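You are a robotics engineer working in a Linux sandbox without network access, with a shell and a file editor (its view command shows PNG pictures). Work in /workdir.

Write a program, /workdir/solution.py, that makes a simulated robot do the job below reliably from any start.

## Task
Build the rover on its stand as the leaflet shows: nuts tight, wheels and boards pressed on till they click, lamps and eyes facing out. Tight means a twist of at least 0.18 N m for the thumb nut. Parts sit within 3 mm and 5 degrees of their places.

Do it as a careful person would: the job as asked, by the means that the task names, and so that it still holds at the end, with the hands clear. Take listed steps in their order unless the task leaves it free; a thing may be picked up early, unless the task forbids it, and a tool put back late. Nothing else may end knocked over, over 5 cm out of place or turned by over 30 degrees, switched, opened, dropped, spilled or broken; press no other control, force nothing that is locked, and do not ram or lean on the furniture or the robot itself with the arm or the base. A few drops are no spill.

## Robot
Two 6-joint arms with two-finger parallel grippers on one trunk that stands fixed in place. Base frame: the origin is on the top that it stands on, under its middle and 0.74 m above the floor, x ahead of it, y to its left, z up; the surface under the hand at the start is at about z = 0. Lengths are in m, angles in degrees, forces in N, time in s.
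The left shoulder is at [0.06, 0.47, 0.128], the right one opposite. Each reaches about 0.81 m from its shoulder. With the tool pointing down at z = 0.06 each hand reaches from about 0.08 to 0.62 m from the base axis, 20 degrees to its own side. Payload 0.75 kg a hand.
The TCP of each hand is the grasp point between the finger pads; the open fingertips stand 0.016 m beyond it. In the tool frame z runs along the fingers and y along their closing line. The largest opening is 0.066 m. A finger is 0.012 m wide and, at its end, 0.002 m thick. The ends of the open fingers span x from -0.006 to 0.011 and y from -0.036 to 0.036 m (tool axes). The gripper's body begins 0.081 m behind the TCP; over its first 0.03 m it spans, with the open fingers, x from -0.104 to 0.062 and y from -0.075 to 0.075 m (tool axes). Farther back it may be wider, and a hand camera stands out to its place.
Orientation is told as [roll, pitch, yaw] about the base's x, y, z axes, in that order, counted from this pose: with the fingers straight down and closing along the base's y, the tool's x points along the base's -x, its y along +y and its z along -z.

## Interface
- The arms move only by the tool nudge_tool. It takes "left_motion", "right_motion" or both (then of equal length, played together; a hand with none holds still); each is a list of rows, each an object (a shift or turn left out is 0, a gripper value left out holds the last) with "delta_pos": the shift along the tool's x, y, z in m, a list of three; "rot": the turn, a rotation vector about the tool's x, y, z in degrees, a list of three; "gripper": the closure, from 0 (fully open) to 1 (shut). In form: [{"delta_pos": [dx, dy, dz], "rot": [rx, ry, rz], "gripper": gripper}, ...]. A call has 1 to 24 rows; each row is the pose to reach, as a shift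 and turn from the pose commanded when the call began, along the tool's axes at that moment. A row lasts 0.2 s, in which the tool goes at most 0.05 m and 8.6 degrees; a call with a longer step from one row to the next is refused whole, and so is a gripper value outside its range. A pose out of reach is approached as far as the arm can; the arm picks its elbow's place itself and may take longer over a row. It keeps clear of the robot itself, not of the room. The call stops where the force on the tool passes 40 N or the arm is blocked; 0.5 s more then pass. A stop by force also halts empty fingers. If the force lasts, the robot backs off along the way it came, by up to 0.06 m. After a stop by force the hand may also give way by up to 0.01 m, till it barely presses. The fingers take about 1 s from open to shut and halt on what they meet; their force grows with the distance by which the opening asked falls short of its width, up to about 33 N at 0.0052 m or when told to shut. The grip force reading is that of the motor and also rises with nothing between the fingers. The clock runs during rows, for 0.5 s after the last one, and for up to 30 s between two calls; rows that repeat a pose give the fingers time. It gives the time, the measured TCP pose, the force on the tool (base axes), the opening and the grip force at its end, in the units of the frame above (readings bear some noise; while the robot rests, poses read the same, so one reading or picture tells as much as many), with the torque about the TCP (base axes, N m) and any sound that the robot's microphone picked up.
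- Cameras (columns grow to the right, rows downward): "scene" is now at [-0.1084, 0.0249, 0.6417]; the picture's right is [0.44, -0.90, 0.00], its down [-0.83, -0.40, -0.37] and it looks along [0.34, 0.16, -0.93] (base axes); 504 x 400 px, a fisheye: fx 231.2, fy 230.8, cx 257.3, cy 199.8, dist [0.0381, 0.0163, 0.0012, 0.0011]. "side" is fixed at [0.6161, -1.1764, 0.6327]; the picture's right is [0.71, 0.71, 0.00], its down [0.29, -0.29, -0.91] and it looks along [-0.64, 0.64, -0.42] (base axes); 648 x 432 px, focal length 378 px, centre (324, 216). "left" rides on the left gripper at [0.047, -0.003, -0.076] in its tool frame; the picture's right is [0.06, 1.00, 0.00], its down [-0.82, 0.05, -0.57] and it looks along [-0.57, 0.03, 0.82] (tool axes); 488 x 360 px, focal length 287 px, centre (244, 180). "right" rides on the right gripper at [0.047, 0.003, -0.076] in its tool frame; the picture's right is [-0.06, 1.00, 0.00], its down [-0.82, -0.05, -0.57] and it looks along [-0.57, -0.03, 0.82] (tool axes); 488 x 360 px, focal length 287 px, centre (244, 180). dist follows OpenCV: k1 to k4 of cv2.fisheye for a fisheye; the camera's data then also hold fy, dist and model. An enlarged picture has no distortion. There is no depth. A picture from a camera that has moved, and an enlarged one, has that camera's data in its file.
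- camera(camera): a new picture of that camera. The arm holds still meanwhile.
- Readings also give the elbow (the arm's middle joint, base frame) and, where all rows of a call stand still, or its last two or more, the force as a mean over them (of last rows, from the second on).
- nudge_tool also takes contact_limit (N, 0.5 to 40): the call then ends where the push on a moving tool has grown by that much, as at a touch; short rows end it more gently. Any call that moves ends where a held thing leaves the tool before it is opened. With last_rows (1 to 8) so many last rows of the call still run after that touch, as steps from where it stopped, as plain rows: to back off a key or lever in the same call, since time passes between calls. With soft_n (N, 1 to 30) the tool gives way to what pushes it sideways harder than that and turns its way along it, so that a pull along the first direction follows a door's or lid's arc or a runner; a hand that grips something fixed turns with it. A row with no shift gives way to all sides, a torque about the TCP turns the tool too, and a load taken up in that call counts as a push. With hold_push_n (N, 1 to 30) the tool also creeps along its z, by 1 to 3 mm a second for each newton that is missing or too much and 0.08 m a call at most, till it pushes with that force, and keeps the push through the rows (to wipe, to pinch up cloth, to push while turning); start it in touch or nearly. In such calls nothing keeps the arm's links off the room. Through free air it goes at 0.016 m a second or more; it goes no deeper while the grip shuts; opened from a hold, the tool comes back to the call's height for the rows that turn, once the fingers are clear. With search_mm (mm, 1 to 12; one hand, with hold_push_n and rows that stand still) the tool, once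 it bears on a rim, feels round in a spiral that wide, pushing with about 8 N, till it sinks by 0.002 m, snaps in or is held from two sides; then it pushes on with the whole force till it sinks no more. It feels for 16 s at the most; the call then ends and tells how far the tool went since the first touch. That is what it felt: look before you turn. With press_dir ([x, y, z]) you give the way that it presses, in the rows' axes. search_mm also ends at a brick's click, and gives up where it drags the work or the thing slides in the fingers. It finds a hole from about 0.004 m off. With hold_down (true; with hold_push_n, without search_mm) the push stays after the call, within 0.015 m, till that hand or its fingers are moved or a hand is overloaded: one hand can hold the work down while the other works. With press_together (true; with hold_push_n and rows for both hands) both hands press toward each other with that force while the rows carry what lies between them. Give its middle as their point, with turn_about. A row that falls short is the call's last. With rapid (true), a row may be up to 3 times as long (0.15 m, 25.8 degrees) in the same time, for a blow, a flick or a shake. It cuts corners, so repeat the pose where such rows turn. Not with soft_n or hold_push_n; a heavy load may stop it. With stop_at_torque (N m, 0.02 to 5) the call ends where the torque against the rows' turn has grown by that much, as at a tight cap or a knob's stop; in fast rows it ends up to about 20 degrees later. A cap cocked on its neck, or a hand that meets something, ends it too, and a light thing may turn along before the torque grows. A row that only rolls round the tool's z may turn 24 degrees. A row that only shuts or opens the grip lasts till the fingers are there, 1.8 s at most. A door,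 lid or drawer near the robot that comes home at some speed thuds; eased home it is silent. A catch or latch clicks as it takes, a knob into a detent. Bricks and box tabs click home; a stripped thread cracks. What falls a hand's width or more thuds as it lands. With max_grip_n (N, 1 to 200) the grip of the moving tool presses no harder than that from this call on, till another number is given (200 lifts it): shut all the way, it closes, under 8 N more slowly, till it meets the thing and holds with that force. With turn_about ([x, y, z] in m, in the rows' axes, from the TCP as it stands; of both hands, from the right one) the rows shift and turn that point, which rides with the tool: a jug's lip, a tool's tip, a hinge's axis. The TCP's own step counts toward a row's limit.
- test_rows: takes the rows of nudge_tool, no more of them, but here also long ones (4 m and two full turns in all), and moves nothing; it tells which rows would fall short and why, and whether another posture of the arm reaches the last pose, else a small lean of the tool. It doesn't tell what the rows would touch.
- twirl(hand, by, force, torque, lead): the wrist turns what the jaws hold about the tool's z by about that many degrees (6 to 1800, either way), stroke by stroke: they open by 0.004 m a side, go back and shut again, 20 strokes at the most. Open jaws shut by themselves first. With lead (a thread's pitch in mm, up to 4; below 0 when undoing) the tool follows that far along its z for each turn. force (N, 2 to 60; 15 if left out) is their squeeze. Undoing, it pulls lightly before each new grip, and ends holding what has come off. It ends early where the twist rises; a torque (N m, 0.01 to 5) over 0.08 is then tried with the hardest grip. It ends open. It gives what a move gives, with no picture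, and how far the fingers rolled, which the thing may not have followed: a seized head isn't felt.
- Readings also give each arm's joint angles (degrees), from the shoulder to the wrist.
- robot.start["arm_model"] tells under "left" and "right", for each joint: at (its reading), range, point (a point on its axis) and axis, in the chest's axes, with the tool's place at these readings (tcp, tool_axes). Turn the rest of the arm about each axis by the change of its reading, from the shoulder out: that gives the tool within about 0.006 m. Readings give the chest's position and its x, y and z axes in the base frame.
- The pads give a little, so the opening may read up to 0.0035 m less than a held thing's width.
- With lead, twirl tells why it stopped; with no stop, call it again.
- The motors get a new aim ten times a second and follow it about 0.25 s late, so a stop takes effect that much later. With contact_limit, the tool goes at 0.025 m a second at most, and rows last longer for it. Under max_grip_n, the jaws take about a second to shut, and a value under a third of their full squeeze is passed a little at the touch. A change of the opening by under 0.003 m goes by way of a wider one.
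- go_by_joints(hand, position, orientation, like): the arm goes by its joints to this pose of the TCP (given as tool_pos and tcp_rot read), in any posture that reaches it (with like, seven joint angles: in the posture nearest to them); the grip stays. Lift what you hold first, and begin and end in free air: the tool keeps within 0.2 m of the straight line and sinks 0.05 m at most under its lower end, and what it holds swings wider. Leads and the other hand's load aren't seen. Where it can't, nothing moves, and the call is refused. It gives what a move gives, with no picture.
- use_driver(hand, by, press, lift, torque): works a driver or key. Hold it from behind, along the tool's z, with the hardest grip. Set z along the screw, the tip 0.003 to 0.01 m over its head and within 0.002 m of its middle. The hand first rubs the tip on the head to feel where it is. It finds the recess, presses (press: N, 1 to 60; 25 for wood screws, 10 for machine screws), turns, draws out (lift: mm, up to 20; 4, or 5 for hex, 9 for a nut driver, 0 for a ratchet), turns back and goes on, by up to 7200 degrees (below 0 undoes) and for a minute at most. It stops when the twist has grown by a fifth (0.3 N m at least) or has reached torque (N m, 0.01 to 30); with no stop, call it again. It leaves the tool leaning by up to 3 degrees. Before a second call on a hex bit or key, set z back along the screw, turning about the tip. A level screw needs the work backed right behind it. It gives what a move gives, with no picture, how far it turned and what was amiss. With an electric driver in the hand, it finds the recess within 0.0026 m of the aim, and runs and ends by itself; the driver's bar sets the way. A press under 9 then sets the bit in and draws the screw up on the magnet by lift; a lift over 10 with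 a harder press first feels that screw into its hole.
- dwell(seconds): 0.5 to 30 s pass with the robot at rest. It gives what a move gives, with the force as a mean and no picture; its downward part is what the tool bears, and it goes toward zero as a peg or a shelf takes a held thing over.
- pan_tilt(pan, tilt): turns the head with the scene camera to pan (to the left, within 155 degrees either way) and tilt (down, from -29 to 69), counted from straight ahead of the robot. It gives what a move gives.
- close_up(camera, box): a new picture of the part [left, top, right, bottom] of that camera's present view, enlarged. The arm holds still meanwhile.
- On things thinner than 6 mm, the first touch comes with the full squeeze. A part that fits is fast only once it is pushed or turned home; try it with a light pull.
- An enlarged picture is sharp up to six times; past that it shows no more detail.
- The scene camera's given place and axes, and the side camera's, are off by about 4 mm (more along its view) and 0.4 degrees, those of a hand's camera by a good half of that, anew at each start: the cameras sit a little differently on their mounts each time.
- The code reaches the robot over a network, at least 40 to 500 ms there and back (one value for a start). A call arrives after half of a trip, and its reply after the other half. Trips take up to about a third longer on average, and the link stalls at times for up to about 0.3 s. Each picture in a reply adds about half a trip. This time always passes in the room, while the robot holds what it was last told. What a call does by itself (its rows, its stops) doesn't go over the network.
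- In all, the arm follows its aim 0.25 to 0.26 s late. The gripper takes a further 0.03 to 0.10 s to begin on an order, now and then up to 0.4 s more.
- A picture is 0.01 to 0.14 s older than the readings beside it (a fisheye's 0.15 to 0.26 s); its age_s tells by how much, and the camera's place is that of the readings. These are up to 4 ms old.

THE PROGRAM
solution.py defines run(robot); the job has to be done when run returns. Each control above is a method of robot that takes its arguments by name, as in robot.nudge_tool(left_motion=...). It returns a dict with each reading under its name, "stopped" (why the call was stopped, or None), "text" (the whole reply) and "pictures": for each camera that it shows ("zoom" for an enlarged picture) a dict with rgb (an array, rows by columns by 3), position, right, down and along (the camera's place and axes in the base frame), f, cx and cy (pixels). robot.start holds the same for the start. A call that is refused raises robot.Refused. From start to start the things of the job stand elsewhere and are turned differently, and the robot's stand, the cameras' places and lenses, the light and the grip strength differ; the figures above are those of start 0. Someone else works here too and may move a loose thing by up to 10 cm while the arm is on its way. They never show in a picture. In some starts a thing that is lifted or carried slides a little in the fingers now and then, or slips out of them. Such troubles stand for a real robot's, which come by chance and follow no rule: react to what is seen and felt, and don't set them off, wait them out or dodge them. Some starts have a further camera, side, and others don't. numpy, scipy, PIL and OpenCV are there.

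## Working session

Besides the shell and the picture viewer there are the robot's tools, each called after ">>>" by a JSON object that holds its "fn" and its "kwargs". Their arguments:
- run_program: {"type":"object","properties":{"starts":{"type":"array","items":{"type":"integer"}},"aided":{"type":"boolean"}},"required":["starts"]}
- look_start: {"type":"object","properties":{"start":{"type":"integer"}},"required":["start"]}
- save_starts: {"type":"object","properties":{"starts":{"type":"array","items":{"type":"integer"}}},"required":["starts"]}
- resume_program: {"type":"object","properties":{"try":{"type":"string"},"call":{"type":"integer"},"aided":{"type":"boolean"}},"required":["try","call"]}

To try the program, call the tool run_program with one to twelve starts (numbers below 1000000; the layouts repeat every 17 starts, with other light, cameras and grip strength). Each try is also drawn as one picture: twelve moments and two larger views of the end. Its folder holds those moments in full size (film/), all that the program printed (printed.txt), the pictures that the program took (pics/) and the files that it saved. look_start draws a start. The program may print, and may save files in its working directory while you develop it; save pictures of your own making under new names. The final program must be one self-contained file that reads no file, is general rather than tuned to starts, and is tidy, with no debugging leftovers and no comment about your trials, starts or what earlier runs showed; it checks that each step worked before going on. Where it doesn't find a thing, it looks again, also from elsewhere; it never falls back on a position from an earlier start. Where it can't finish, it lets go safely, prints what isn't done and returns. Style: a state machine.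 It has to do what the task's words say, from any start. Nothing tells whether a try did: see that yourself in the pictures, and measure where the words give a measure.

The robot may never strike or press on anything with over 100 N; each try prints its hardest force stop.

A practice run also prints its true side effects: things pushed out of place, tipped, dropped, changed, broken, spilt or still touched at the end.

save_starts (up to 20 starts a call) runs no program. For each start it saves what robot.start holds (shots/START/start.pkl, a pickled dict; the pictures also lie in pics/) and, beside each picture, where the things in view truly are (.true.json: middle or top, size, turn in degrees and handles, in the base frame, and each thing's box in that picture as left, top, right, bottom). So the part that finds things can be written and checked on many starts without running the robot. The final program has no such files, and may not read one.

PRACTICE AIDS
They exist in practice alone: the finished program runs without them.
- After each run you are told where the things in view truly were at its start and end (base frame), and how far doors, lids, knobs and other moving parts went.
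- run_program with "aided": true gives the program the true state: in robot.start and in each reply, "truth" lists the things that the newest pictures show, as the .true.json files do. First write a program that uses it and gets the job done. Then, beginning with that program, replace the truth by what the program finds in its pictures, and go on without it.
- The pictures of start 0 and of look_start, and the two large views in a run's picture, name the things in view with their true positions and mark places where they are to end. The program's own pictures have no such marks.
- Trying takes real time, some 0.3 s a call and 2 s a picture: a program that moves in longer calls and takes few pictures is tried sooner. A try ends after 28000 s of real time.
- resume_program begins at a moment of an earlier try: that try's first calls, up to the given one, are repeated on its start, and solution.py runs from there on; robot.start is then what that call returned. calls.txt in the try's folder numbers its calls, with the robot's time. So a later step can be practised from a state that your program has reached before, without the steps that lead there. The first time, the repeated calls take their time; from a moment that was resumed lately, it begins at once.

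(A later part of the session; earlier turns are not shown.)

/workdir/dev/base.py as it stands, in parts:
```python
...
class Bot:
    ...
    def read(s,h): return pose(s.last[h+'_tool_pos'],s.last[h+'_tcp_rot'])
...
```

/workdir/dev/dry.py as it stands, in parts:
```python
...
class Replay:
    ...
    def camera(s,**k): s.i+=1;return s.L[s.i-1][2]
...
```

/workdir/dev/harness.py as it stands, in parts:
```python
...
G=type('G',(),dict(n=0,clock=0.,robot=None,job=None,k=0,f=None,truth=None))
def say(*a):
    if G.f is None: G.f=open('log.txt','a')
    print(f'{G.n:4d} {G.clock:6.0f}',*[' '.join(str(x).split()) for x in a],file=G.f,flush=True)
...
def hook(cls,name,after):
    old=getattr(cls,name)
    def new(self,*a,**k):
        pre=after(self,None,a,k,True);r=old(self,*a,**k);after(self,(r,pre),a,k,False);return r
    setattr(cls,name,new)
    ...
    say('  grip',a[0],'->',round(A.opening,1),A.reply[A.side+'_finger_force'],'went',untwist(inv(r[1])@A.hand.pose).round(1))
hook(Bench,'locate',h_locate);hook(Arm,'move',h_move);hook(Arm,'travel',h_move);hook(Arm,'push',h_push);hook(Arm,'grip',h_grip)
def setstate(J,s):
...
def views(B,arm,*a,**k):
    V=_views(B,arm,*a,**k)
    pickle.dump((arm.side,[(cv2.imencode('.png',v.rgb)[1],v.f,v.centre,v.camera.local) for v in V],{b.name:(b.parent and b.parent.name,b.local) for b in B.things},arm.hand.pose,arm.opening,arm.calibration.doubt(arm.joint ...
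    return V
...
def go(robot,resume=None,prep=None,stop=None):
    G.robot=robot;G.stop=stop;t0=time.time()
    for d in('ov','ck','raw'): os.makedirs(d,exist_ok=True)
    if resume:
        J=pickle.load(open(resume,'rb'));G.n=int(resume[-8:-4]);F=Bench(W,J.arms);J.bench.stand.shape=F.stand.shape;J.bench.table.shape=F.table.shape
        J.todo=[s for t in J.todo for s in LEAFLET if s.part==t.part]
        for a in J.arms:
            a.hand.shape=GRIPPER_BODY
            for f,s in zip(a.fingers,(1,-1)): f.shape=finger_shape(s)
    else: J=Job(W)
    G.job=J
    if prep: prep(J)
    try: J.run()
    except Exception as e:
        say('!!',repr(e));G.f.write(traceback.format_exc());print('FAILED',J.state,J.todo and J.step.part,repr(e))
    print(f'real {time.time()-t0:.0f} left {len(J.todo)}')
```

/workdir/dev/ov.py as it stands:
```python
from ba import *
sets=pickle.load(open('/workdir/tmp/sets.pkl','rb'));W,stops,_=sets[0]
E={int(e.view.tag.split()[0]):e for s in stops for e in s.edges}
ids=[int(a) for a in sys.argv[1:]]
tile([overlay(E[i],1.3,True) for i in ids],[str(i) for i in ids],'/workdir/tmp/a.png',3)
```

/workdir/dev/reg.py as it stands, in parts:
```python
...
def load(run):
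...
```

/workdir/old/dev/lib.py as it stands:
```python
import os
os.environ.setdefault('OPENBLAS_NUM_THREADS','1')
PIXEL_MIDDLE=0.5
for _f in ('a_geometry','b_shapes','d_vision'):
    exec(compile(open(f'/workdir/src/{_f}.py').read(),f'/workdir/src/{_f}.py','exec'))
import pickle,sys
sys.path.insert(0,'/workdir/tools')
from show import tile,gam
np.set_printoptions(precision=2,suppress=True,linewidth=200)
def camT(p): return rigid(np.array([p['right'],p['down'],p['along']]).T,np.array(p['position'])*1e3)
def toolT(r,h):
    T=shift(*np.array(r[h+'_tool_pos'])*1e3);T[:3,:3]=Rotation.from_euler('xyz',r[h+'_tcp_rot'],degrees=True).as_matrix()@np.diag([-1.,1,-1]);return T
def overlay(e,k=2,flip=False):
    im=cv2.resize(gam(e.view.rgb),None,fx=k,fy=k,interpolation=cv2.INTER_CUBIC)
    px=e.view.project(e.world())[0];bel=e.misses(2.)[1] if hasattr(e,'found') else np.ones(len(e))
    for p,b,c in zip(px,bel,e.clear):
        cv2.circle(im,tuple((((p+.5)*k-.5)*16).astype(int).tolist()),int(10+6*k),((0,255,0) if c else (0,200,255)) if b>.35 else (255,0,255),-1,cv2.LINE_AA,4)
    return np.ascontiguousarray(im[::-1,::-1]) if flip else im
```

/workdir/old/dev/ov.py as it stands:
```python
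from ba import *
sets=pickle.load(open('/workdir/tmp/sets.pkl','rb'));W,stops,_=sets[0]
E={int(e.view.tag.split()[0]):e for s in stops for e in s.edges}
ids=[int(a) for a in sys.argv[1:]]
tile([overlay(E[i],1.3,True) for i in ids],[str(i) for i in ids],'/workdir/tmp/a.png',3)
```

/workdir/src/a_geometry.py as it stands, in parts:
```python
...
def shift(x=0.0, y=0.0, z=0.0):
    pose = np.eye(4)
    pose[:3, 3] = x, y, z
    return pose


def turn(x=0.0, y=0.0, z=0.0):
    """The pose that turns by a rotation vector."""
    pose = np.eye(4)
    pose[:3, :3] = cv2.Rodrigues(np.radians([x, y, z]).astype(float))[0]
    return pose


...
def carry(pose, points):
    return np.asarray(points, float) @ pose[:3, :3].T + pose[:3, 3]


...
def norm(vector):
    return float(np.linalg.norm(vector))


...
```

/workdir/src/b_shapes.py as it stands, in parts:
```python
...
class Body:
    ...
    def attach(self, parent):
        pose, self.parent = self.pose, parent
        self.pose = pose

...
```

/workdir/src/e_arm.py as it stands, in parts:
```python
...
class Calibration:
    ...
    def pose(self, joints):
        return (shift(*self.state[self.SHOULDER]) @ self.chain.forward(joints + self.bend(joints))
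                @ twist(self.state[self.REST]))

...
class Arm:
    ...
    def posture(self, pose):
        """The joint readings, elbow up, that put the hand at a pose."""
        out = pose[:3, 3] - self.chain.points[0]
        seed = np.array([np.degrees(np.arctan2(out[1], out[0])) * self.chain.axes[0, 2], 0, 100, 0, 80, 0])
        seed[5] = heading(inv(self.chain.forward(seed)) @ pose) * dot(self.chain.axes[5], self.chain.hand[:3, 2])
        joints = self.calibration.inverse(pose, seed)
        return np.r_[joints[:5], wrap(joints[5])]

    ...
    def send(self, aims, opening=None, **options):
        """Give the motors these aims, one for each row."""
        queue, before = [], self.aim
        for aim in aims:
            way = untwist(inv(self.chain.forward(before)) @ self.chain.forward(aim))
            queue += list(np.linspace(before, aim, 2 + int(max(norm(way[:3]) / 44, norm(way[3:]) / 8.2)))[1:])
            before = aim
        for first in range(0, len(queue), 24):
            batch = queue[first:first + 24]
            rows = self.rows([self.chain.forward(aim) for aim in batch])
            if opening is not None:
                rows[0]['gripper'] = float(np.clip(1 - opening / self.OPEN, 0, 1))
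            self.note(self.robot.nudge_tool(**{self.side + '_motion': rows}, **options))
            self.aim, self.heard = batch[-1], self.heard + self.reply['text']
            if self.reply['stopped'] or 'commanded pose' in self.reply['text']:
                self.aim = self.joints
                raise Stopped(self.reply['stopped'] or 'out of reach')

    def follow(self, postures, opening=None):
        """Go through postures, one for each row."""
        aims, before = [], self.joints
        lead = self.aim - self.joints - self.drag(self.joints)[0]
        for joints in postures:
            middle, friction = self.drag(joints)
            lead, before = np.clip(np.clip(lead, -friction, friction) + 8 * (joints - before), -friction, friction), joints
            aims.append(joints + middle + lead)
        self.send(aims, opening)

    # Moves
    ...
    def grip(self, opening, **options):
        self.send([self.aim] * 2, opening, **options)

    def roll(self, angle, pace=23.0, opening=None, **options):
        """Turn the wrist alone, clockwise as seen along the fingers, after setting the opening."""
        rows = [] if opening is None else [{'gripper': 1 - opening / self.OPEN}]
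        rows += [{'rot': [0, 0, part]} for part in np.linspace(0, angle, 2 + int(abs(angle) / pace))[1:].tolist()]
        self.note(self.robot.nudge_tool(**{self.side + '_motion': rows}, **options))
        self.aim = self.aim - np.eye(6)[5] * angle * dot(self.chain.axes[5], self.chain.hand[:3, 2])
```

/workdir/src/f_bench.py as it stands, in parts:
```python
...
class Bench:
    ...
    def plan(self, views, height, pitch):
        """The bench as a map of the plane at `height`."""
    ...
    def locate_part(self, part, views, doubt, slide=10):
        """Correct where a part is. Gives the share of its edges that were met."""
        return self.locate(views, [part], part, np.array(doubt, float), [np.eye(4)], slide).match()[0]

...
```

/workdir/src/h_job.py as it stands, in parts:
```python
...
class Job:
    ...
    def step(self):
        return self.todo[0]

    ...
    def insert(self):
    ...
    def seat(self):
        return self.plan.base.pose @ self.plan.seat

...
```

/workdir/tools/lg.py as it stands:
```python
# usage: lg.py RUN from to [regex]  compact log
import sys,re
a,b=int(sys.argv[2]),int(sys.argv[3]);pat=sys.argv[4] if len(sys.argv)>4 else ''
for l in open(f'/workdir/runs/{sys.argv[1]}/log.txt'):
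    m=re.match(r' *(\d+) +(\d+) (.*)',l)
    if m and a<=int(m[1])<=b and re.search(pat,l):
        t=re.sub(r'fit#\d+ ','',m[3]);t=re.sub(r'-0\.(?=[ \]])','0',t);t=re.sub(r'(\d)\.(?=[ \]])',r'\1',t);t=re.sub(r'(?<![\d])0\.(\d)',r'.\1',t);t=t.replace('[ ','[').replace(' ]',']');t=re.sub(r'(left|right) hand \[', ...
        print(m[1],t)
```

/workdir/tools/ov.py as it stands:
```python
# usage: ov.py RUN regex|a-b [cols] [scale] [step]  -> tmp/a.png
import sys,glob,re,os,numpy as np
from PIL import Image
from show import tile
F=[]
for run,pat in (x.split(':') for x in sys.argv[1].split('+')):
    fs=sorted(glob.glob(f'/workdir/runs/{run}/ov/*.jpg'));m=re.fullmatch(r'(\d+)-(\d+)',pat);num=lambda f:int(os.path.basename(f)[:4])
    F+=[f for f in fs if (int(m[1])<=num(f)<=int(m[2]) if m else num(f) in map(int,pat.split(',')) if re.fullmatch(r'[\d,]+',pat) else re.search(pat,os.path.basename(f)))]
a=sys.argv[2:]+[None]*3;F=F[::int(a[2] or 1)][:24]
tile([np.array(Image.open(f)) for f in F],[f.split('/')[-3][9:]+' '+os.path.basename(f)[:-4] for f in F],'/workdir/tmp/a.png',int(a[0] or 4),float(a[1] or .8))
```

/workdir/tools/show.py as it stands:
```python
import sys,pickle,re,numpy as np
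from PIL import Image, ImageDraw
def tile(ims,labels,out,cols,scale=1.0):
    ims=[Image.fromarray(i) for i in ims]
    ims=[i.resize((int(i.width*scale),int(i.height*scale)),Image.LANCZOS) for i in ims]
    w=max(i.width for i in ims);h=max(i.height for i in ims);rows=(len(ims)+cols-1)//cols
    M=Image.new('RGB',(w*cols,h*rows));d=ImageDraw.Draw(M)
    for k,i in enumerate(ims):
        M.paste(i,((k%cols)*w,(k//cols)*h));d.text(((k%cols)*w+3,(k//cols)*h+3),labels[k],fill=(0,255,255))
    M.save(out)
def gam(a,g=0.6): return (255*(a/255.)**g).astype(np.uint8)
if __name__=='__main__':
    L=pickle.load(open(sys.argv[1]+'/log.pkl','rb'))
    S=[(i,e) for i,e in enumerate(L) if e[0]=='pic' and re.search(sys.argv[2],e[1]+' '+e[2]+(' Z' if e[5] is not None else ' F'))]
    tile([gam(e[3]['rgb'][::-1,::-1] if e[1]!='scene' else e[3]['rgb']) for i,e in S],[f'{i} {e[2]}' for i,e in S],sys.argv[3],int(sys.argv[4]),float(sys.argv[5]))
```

View /workdir/tmp/a.png

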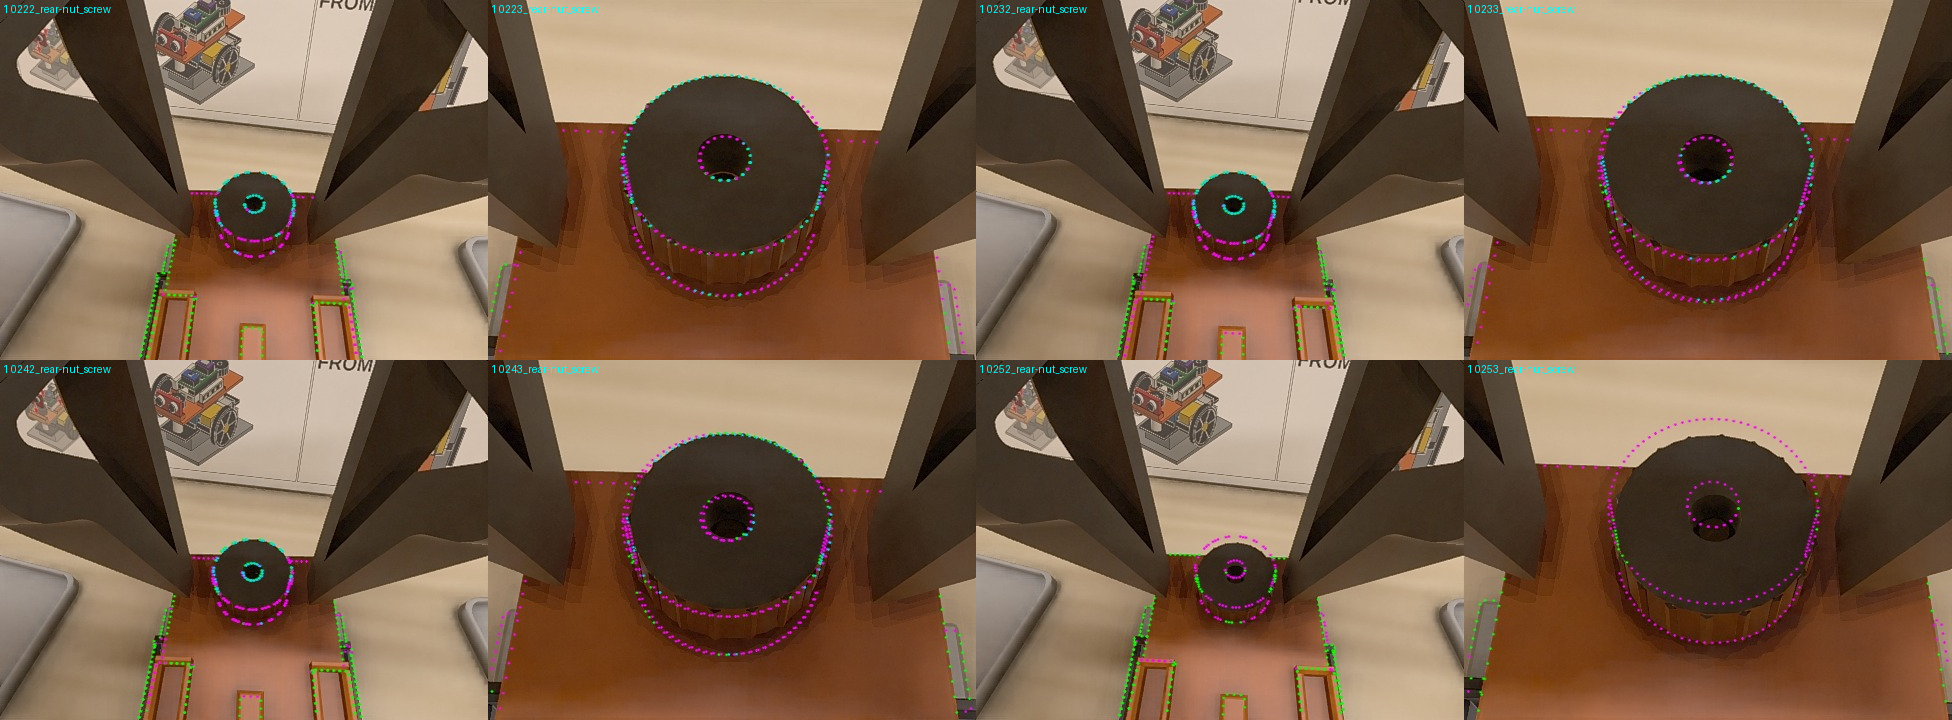

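```bash
cd /workdir && python3 - <<'E'
p='src/e_arm.py';s=open(p).read()
s=s[:s.index('\n    def roll(')]
s=s.replace('''        queue, before = [], self.aim
''','''        queue, before, pace = [], self.aim, 3 if options.get('rapid') else 1
''').replace("norm(way[3:]) / 8.2)))","norm(way[3:]) / 8.2) / pace))")
s=s.replace('''    def follow(self, postures, opening=None):
        """Go through postures, one for each row."""''','''    def follow(self, postures, opening=None, sticking=1.0, **options):
        """Go through postures, one for each row."""''')
s=s.replace('''            lead, before = np.clip(np''','''            friction = friction * sticking
            lead, before = np.clip(np''')
s=s.replace("        self.send(aims, opening)\n","        self.send(aims, opening, **options)\n")
open(p,'w').write(s)
p='dev/harness.py';s=open(p).read()
s=s.replace("hook(Bench,'locate'","""def h_follow(A,r,a,k,before):
    if before: return A.joints,A.aim,A.trim
    pickle.dump(dict(n=G.n,side=A.side,state=G.job.state,part=G.job.todo and G.job.step.part,before=r[1],postures=np.array(a[0]),aim=A.aim,joints=A.joints,F=A.reply[A.side+'_ft_force'],T=A.reply[A.side+'_wrist_torque'],k=k),open('moves.pkl','ab'))
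hook(Arm,'follow',h_follow)
hook(Bench,'locate'""")
s=s.replace("    if prep: prep(J)\n    try: J.run()\n","    try:\n        if prep: prep(J)\n        J.run()\n")
open(p,'w').write(s)
E
cat > solution.py <<'E'
import sys,os
sys.path.insert(0,'/workdir/dev')
import harness
from harness import *
def prep(J):
    a=J.arm;P=J.part
    P.attach(J.plan.base)
    def tell(t):
        ax=carry(inv(a.hand.pose)@J.seat(),[0,0,0])
        say(t,'lag',(a.aim-a.joints)[5].round(2),'nut',ax.round(1),'T',a.reply['left_wrist_torque'][2],'F',np.round(a.reply['left_ft_force']),round(a.opening,1),a.reply['left_finger_force'])
    def post(y,h=9): return a.posture(J.seat()@turn(z=y)@shift(-.8,0,h))
    def stroke(y0,y1,h=9,pace=22,op=None,**k):
        Q=[post(y,h) for y in np.linspace(y0,y1,2+int(abs(y1-y0)/pace))[1:]]
        a.follow(Q,op,0.3,rapid=True,**k);return Q[-1]
    a.grip(0,max_grip_n=10)
    stroke(0,-120,13);tell('first')
    for i in range(18):
        a.grip(35);q=stroke(-120,60);tell('back')
        a.trim=np.clip(a.trim+.5*(q-a.joints),-.8,.8)
        a.grip(0,max_grip_n=10);stroke(60,-120);tell('fwd ')
        if abs((a.aim-a.joints)[5])>2: break
    a.grip(35);stroke(-120,0);tell('back');J.bench.locate_part(P,J.bench.views(a,P.pose[:3,3]),[.1,.1,3,.1,.1,.1])
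    a.grip(0,max_grip_n=200)
    for y in range(0,-14,-1):
        stroke(y,y-1);tell(f'tight {a.joints[5]:.1f}')
        if abs(a.reply['left_wrist_torque'][2])>.45: break
    J.state=None
def run(robot): harness.go(robot,resume='/workdir/runs/012_start1/ck/0212.pkl',prep=prep)
E
```

```text
(no output)
```

>>> {"fn": "resume_program", "kwargs": {"try": "012_start1", "call": 212}}

```text
start 1: the program ran to its end; ended at 335 s after 54 calls; force stops 0; side effects: none; picture: runs/015_start1/film.png
truly, at the start (base frame, m): build stand middle [0.176, -0.01, 0.02], turned -86.0 degrees; rover chassis middle [0.186, 0.279, 0.04], turned -99.0 degrees; battery pack middle [0.047, 0.317, 0.019], turned -99.0 degrees; rover deck middle [0.168, 0.177, 0.019], turned -99.0 degrees; range finder middle [0.077, -0.324, 0.018], turned -81.0 degrees; drive motor middle [0.226, -0.247, 0.015], turned 9.0 degrees; deck spacer middle [0.011, 0.244, 0.021], turned -99.0 degrees; light bar middle [0.015, -0.232, 0.013], turned -171.0 degrees; drive motor middle [0.216, -0.186, 0.015], turned 9.0 degrees; deck spacer middle [0.003, 0.192, 0.021], turned -99.0 degrees; light bar middle [0.029, -0.321, 0.013], turned -171.0 degrees; drive wheel middle [0.147, -0.33, 0.034], turned 9.0 degrees; drive wheel middle [0.236, -0.316, 0.034], turned 9.0 degrees; thumb nut middle [0.059, 0.236, 0.011], turned -99.0 degrees; thumb nut middle [0.051, 0.185, 0.011], turned -99.0 degrees; computer module middle [0.128, -0.19, 0.012], turned -81.0 degrees
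truly, at the end (base frame, m): build stand middle [0.176, -0.01, 0.02], turned -86.0 degrees; rover chassis middle [0.179, -0.009, 0.049], turned -86.0 degrees; battery pack middle [0.176, -0.009, 0.049], turned -86.0 degrees; rover deck middle [0.169, -0.01, 0.073], turned -86.0 degrees; range finder middle [0.077, -0.324, 0.018], turned -81.0 degrees; drive motor middle [0.226, -0.247, 0.015], turned 9.0 degrees; light bar middle [0.015, -0.232, 0.013], turned -171.0 degrees; drive motor middle [0.216, -0.186, 0.015], turned 9.0 degrees; light bar middle [0.029, -0.321, 0.013], turned -171.0 degrees; drive wheel middle [0.147, -0.33, 0.034], turned 9.0 degrees; drive wheel middle [0.236, -0.316, 0.034], turned 9.0 degrees; thumb nut middle [0.059, 0.237, 0.011], turned -99.0 degrees; thumb nut middle [0.23, -0.006, 0.079], turned -103.0 degrees; computer module middle [0.128, -0.19, 0.012], turned -81.0 degrees; driver shield middle [0.138, -0.256, 0.012], turned -81.0 degrees; tilt module middle [0.058, -0.197, 0.01], turned -81.0 degrees
FAILED screw rear nut Stopped('stopped in row 9 (left hand): the held thing left the tool; the commanded pose is now the measured one')
real 168 left 9
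```

```bash
cd /workdir && python3 tools/lg.py 015_start1 0 400 | grep -v ' grip ' | cut -c1-150
```

```text
214 first lag -.49 nut [1.8 -.8 -13.5] T .06 F [3 -13 4] 25.1 9.9
216 back lag .03 nut [1.4 1.2 -6.7] T .01 F [4 -12 2] 35.0 .1
218 fwd lag -.24 nut [1.1 .6 -8.9] T .06 F [3 -12 0] 25.2 8.3
220 back lag .26 nut [1.4 -.1 -5.4] T .01 F [6 -16 0] 35.2 .0
222 fwd lag -.49 nut [1.5 1.2 -8.8] T .01 F [2 -7 -3] 23.3 8.2
224 back lag .2 nut [.7 1.1 -8.4] T .0 F [3 -9 -3] 35.5 .1
226 fwd lag -.68 nut [2 .6 -10.5] T .05 F [3 -10 -1] 23.5 8.2
228 back lag .44 nut [.9 -.6 -8.8] T .0 F [5 -15 0] 35.4 .2
230 fwd lag -.54 nut [1.5 .4 -10.5] T .0 F [2 -4 -3] 23.2 8.4
232 back lag .41 nut [0 .7 -8.7] T -.05 F [5 -15 -1] 35.5 .1
234 fwd lag -.76 nut [1.3 .6 -11] T .06 F [4 -14 1] 23.0 8.2
236 back lag .21 nut [1.2 -.8 -8.9] T .0 F [2 -7 -2] 35.1 .1
238 fwd lag -.63 nut [1 .1 -11.2] T .04 F [2 -10 0] 23.2 8.4
240 back lag .34 nut [1.8 -1 -9.1] T .01 F [6 -15 0] 35.3 .0
242 fwd lag -.84 nut [1.1 1.1 -13.2] T .04 F [3 -7 0] 23.3 7.9
244 back lag .36 nut [1 -.7 -8.3] T -.01 F [4 -12 -1] 35.3 .1
246 fwd lag -.57 nut [1 .5 -11.6] T .05 F [0 -6 -3] 23.2 8.2
248 back lag .45 nut [.2 -1 -9.6] T -.06 F [2 -8 -3] 35.3 .1
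250 fwd lag -.55 nut [-.7 .1 -11.3] T .02 F [4 -14 1] 23.5 9.3
252 back lag .29 nut [1 .8 -8.4] T -.02 F [5 -16 0] 35.3 .1
254 fwd lag -.78 nut [1.5 .5 -10.4] T .06 F [6 -15 1] 23.5 8.8
256 back lag .14 nut [.7 .4 -8.3] T -.02 F [6 -15 1] 35.4 .0
258 fwd lag -.59 nut [.3 .4 -11.6] T .01 F [3 -11 0] 23.3 8.4
260 back lag .23 nut [1 -.1 -8.6] T .02 F [6 -15 0] 35.3 .1
262 fwd lag -.19 nut [.2 -.4 -12] T .04 F [4 -13 1] 24.2 10.9
264 back lag .43 nut [.5 -.2 -9.2] T .0 F [5 -15 0] 35.1 .1
266 >> nudge_tool stopped in row 9 (left hand): the held thing left the tool; the commanded pose is now the measured one
266 !! Stopped('stopped in row 9 (left hand): the held thing left the tool; the commanded pose is now the measured one')
```

```bash
cd /workdir && python3 - <<'E'
import pickle
r=pickle.load(open('runs/012_start1/raw/0212.pkl','rb'))
for t in r[8]: print(str(t)[:200])
E
python3 - <<'E'
s=open('/workdir/solution.py').read()
s=s.replace("a.reply['left_finger_force'])","a.reply['left_finger_force'],[(t.get('middle'),t.get('turn') or t.get('turned')) for t in W.camera(camera='left')['truth'] if 'nut' in t['name']])")
s=s.replace("range(18)","range(7)").replace("stroke(-120,60)","stroke(-120,0,6)").replace("stroke(60,-120)","stroke(0,-120,6)").replace("stroke(-120,0)","stroke(-120,0,6)").replace("stroke(y,y-1)","stroke(y,y-1,6)")
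open('/workdir/solution.py','w').write(s)
E
```

```text
{'name': 'build stand', 'centre': [0.176, -0.01, 0.02], 'size': [0.104, 0.144, 0.039], 'yaw': -86.0, 'tilt': 0, 'foot_top_z': [0.0, 0.039]}
{'name': 'rover chassis', 'centre': [0.18, -0.009, 0.049], 'size': [0.086, 0.142, 0.067], 'yaw': -87.0, 'tilt': 0, 'foot_top_z': [0.015, 0.082]}
{'name': 'battery pack', 'centre': [0.177, -0.01, 0.049], 'size': [0.034, 0.058, 0.03], 'yaw': -87.0, 'tilt': 0, 'foot_top_z': [0.034, 0.064]}
{'name': 'rover deck', 'centre': [0.171, -0.011, 0.074], 'size': [0.06, 0.153, 0.011], 'yaw': -87.0, 'tilt': 0, 'foot_top_z': [0.068, 0.079]}
{'name': 'range finder', 'centre': [0.077, -0.324, 0.018], 'size': [0.044, 0.015, 0.027], 'yaw': -81.0, 'tilt': 0, 'foot_top_z': [0.004, 0.031]}
{'name': 'drive motor', 'centre': [0.226, -0.247, 0.015], 'size': [0.064, 0.022, 0.031], 'yaw': 9.0, 'tilt': 90, 'foot_top_z': [0.004, 0.026]}
{'name': 'deck spacer', 'centre': [0.123, -0.013, 0.051], 'size': [0.016, 0.016, 0.034], 'yaw': -86.0, 'tilt': 0, 'foot_top_z': [0.034, 0.068]}
{'name': 'light bar', 'centre': [0.015, -0.232, 0.013], 'size': [0.006, 0.052, 0.017], 'yaw': -171.0, 'tilt': 0, 'foot_top_z': [0.004, 0.021]}
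{'name': 'drive motor', 'centre': [0.216, -0.186, 0.015], 'size': [0.064, 0.022, 0.031], 'yaw': 9.0, 'tilt': 90, 'foot_top_z': [0.004, 0.026]}
{'name': 'deck spacer', 'centre': [0.23, -0.007, 0.051], 'size': [0.016, 0.016, 0.034], 'yaw': -85.0, 'tilt': 0, 'foot_top_z': [0.034, 0.068]}
{'name': 'light bar', 'centre': [0.029, -0.321, 0.013], 'size': [0.006, 0.052, 0.017], 'yaw': -171.0, 'tilt': 0, 'foot_top_z': [0.004, 0.021]}
{'name': 'drive wheel', 'centre': [0.147, -0.33, 0.034], 'size': [0.06, 0.06, 0.018], 'yaw': 9.0, 'tilt': 90, 'foot_top_z': [0.001, 0.066]}
{'name': 'drive wheel', 'centre': [0.236, -0.316, 0.034], 'size': [0.06, 0.06, 0.018], 'yaw': 9.0, 'tilt': 90, 'foot_top_z': [0.001, 0.066]}
{'name': 'thumb nut', 'centre': [0.059, 0.237, 0.011], 'size': [0.026, 0.026, 0.014], 'yaw': -99.0, 'tilt': 0, 'foot_top_z': [0.004, 0.018]}
{'name': 'thumb nut', 'centre': [0.231, -0.007, 0.085], 'size': [0.026, 0.026, 0.014], 'yaw': -86.0, 'tilt': 0, 'foot_top_z': [0.078, 0.092]}
{'name': 'computer module', 'centre': [0.128, -0.19, 0.012], 'size': [0.03, 0.06, 0.016], 'yaw': -81.0, 'tilt': 0, 'foot_top_z': [0.004, 0.02]}
```

```bash
cd /workdir && sed -i "s/(t.get('middle'),t.get('turn') or t.get('turned'))/(t['foot_top_z'],t['yaw'],t['tilt'])/; s/if 'nut' in t\['name'\]/if 'nut' in t['name'] and t['centre'][2]>.05/" solution.py
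```

```text
(no output)
```

>>> {"fn": "resume_program", "kwargs": {"try": "012_start1", "call": 212, "aided": true}}

```text
start 1: the program ran to its end; ended at 298 s after 79 calls; force stops 0; side effects: kit nut1 is still touched; picture: runs/016_start1/film.png
truly, at the start (base frame, m): build stand middle [0.176, -0.01, 0.02], turned -86.0 degrees; rover chassis middle [0.186, 0.279, 0.04], turned -99.0 degrees; battery pack middle [0.047, 0.317, 0.019], turned -99.0 degrees; rover deck middle [0.168, 0.177, 0.019], turned -99.0 degrees; range finder middle [0.077, -0.324, 0.018], turned -81.0 degrees; drive motor middle [0.226, -0.247, 0.015], turned 9.0 degrees; deck spacer middle [0.011, 0.244, 0.021], turned -99.0 degrees; light bar middle [0.015, -0.232, 0.013], turned -171.0 degrees; drive motor middle [0.216, -0.186, 0.015], turned 9.0 degrees; deck spacer middle [0.003, 0.192, 0.021], turned -99.0 degrees; light bar middle [0.029, -0.321, 0.013], turned -171.0 degrees; drive wheel middle [0.147, -0.33, 0.034], turned 9.0 degrees; drive wheel middle [0.236, -0.316, 0.034], turned 9.0 degrees; thumb nut middle [0.059, 0.236, 0.011], turned -99.0 degrees; thumb nut middle [0.051, 0.185, 0.011], turned -99.0 degrees; computer module middle [0.128, -0.19, 0.012], turned -81.0 degrees
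truly, at the end (base frame, m): build stand middle [0.176, -0.01, 0.02], turned -86.0 degrees; rover chassis middle [0.18, -0.01, 0.049], turned -87.0 degrees; battery pack middle [0.177, -0.01, 0.049], turned -87.0 degrees; rover deck middle [0.171, -0.011, 0.074], turned -87.0 degrees; range finder middle [0.077, -0.324, 0.018], turned -81.0 degrees; drive motor middle [0.226, -0.247, 0.015], turned 9.0 degrees; light bar middle [0.015, -0.232, 0.013], turned -171.0 degrees; drive motor middle [0.216, -0.186, 0.015], turned 9.0 degrees; light bar middle [0.029, -0.321, 0.013], turned -171.0 degrees; drive wheel middle [0.147, -0.33, 0.034], turned 9.0 degrees; drive wheel middle [0.236, -0.316, 0.034], turned 9.0 degrees; thumb nut middle [0.059, 0.237, 0.011], turned -99.0 degrees; thumb nut middle [0.231, -0.007, 0.082], turned 73.0 degrees; computer module middle [0.128, -0.19, 0.012], turned -81.0 degrees; driver shield middle [0.138, -0.256, 0.012], turned -81.0 degrees; tilt module middle [0.058, -0.197, 0.01], turned -81.0 degrees
real 154 left 9
```

```bash
cd /workdir && python3 tools/lg.py 016_start1 0 400 | grep -v ' grip ' | cut -c1-150
```

```text
215 first lag -.49 nut [1.8 -.8 -13.5] T .06 F [3 -13 4] 25.1 9.9 [([.078, .092], 155.0, 0)]
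218 back lag .17 nut [.6 .9 -9.1] T .01 F [2 -8 2] 34.8 .1 [([.078, .092], 155.0, 0)]
221 fwd lag -.77 nut [.6 -.8 -7.5] T .02 F [4 -12 4] 23.3 7.9 [([.077, .091], 42.0, 0)]
224 back lag .37 nut [1.1 .7 -7.4] T .02 F [4 -10 1] 35.0 .0 [([.077, .091], 42.0, 0)]
227 fwd lag -.61 nut [1.3 -.7 -5.8] T .05 F [4 -12 5] 24.7 8.1 [([.077, .091], -78.0, 0)]
230 back lag .27 nut [-.4 .5 -7.7] T .05 F [1 -1 0] 35.1 .0 [([.077, .091], -78.0, 0)]
233 fwd lag -.36 nut [1.6 -.6 -5.8] T .04 F [4 -13 5] 23.3 8.1 [([.077, .091], 176.0, 0)]
236 back lag .17 nut [1.1 -.6 -6.2] T .0 F [3 -9 2] 35.3 .1 [([.077, .091], 176.0, 0)]
239 fwd lag -.72 nut [1.7 -.8 -5.7] T .0 F [3 -12 5] 24.9 8.5 [([.076, .09], 58.0, 0)]
242 back lag .34 nut [.3 -1.5 -6] T -.05 F [-2 5 -2] 34.8 .1 [([.076, .09], 58.0, 0)]
245 fwd lag -.37 nut [.1 -.6 -4.7] T .1 F [4 -14 4] 23.5 7.6 [([.076, .09], -48.0, 0)]
248 back lag -.0 nut [1.7 .7 -7.2] T .0 F [1 -3 0] 35.4 .0 [([.076, .09], -48.0, 0)]
251 fwd lag -.62 nut [1.2 -.7 -5] T .02 F [3 -10 5] 24.7 8.9 [([.076, .09], -169.0, 0)]
254 back lag .44 nut [1.1 .3 -6.8] T .0 F [2 -5 2] 34.7 .1 [([.076, .09], -169.0, 0)]
257 fwd lag -.3 nut [-.2 -.6 -4.1] T .08 F [5 -14 3] 23.4 8.1 [([.075, .089], 87.0, 0)]
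260 back lag .12 nut [1.3 -.2 -5.6] T .02 F [0 0 0] 35.4 .0 [([.075, .089], 87.0, 0)]
262 rear nut [0 -.3 -2.5 0 0 0] m .69/167 | seat [.5 .3 3.7 -.2 -.1 -.1]
265 tight 71.0 lag -.42 nut [1.3 -.2 -5.6] T .09 F [-1 -1 0] 24.2 29.0 [([.075, .089], 86.0, 0)]
267 tight 70.2 lag -.62 nut [1.3 -.2 -5.6] T .07 F [0 -1 2] 24.2 29.2 [([.075, .089], 85.0, 0)]
269 tight 68.9 lag -.31 nut [1.3 -.2 -5.6] T .03 F [0 -2 0] 24.2 29.3 [([.075, .089], 84.0, 0)]
271 tight 68.1 lag -.51 nut [1.3 -.1 -5.5] T .03 F [2 -8 4] 24.2 28.8 [([.075, .089], 83.0, 0)]
273 tight 67.0 lag -.45 nut [1.2 -.1 -5.5] T .05 F [1 -9 4] 24.2 29.4 [([.075, .089], 82.0, 0)]
275 tight 66.1 lag -.54 nut [1.2 -.1 -5.6] T .02 F [0 1 0] 24.2 29.3 [([.075, .089], 81.0, 0)]
277 tight 65.1 lag -.49 nut [1.3 -.1 -5.5] T .04 F [0 0 0] 24.2 28.7 [([.075, .089], 80.0, 0)]
279 tight 64.0 lag -.38 nut [1.3 -.1 -5.6] T .01 F [0 1 0] 24.2 29.1 [([.075, .089], 79.0, 0)]
281 tight 63.1 lag -.47 nut [1.3 0 -5.6] T .08 F [2 -7 4] 24.2 29.1 [([.075, .089], 78.0, 0)]
283 tight 62.0 lag -.36 nut [1.2 0 -5.4] T .01 F [-1 2 0] 24.2 28.9 [([.075, .089], 77.0, 0)]
285 tight 61.1 lag -.46 nut [1.2 -.1 -5.4] T .05 F [-1 1 2] 24.2 28.5 [([.075, .089], 76.0, 0)]
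287 tight 60.2 lag -.55 nut [1.2 0 -5.4] T .05 F [-1 1 2] 24.2 29.0 [([.075, .089], 75.0, 0)]
289 tight 59.1 lag -.44 nut [1.2 0 -5.4] T .09 F [2 -4 6] 24.2 29.2 [([.075, .089], 74.0, 0)]
291 tight 58.4 lag -.73 nut [1.2 0 -5.5] T .05 F [2 -7 6] 24.2 29.0 [([.075, .089], 73.0, 0)]
291 == None rear nut 
```

```bash
cd /workdir
python3 tools/ov.py '012_start2:52,142,173,175' 2 2; grep -n "inspect" runs/012_start2/log.txt | head -8; ls runs/012_start2/ov | grep inspect | tr '\n' ' '
```

```text
52:  51     84 == inspect chassis 
90:  82    127 == inspect rear spacer 
128: 114    172 == inspect front spacer 
167: 140    210 == inspect deck 
209: 173    257 == inspect computer 
247: 203    299 == inspect green board 
287: 235    342 == inspect purple board 
328: 268    386 == inspect blue board 
0053_chassis_inspect.jpg 0084_rear-spacer_inspect.jpg 0085_rear-spacer_inspect.jpg 0116_front-spacer_inspect.jpg 0117_front-spacer_inspect.jpg 0142_deck_inspect.jpg 0175_computer_inspect.jpg 0176_computer_inspect.jpg 0205_green-board_inspect.jpg 0206_green-board_inspect.jpg 0237_purple-board_inspect.jpg 0238_purple-board_inspect.jpg 0270_blue-board_inspect.jpg 0271_blue-board_inspect.jpg 0303_left-light-bar_inspect.jpg 0304_left-light-bar_inspect.jpg 0345_right-light-bar_inspect.jpg 0346_right-light-bar_inspect.jpg 0374_right-light-bar_inspect.jpg 0375_right-light-bar_inspect.jpg 
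```

```bash
cd /workdir && python3 tools/ov.py '012_start2:53,142,176,116,271,375' 3 1.35
```

```text
(no output)
```

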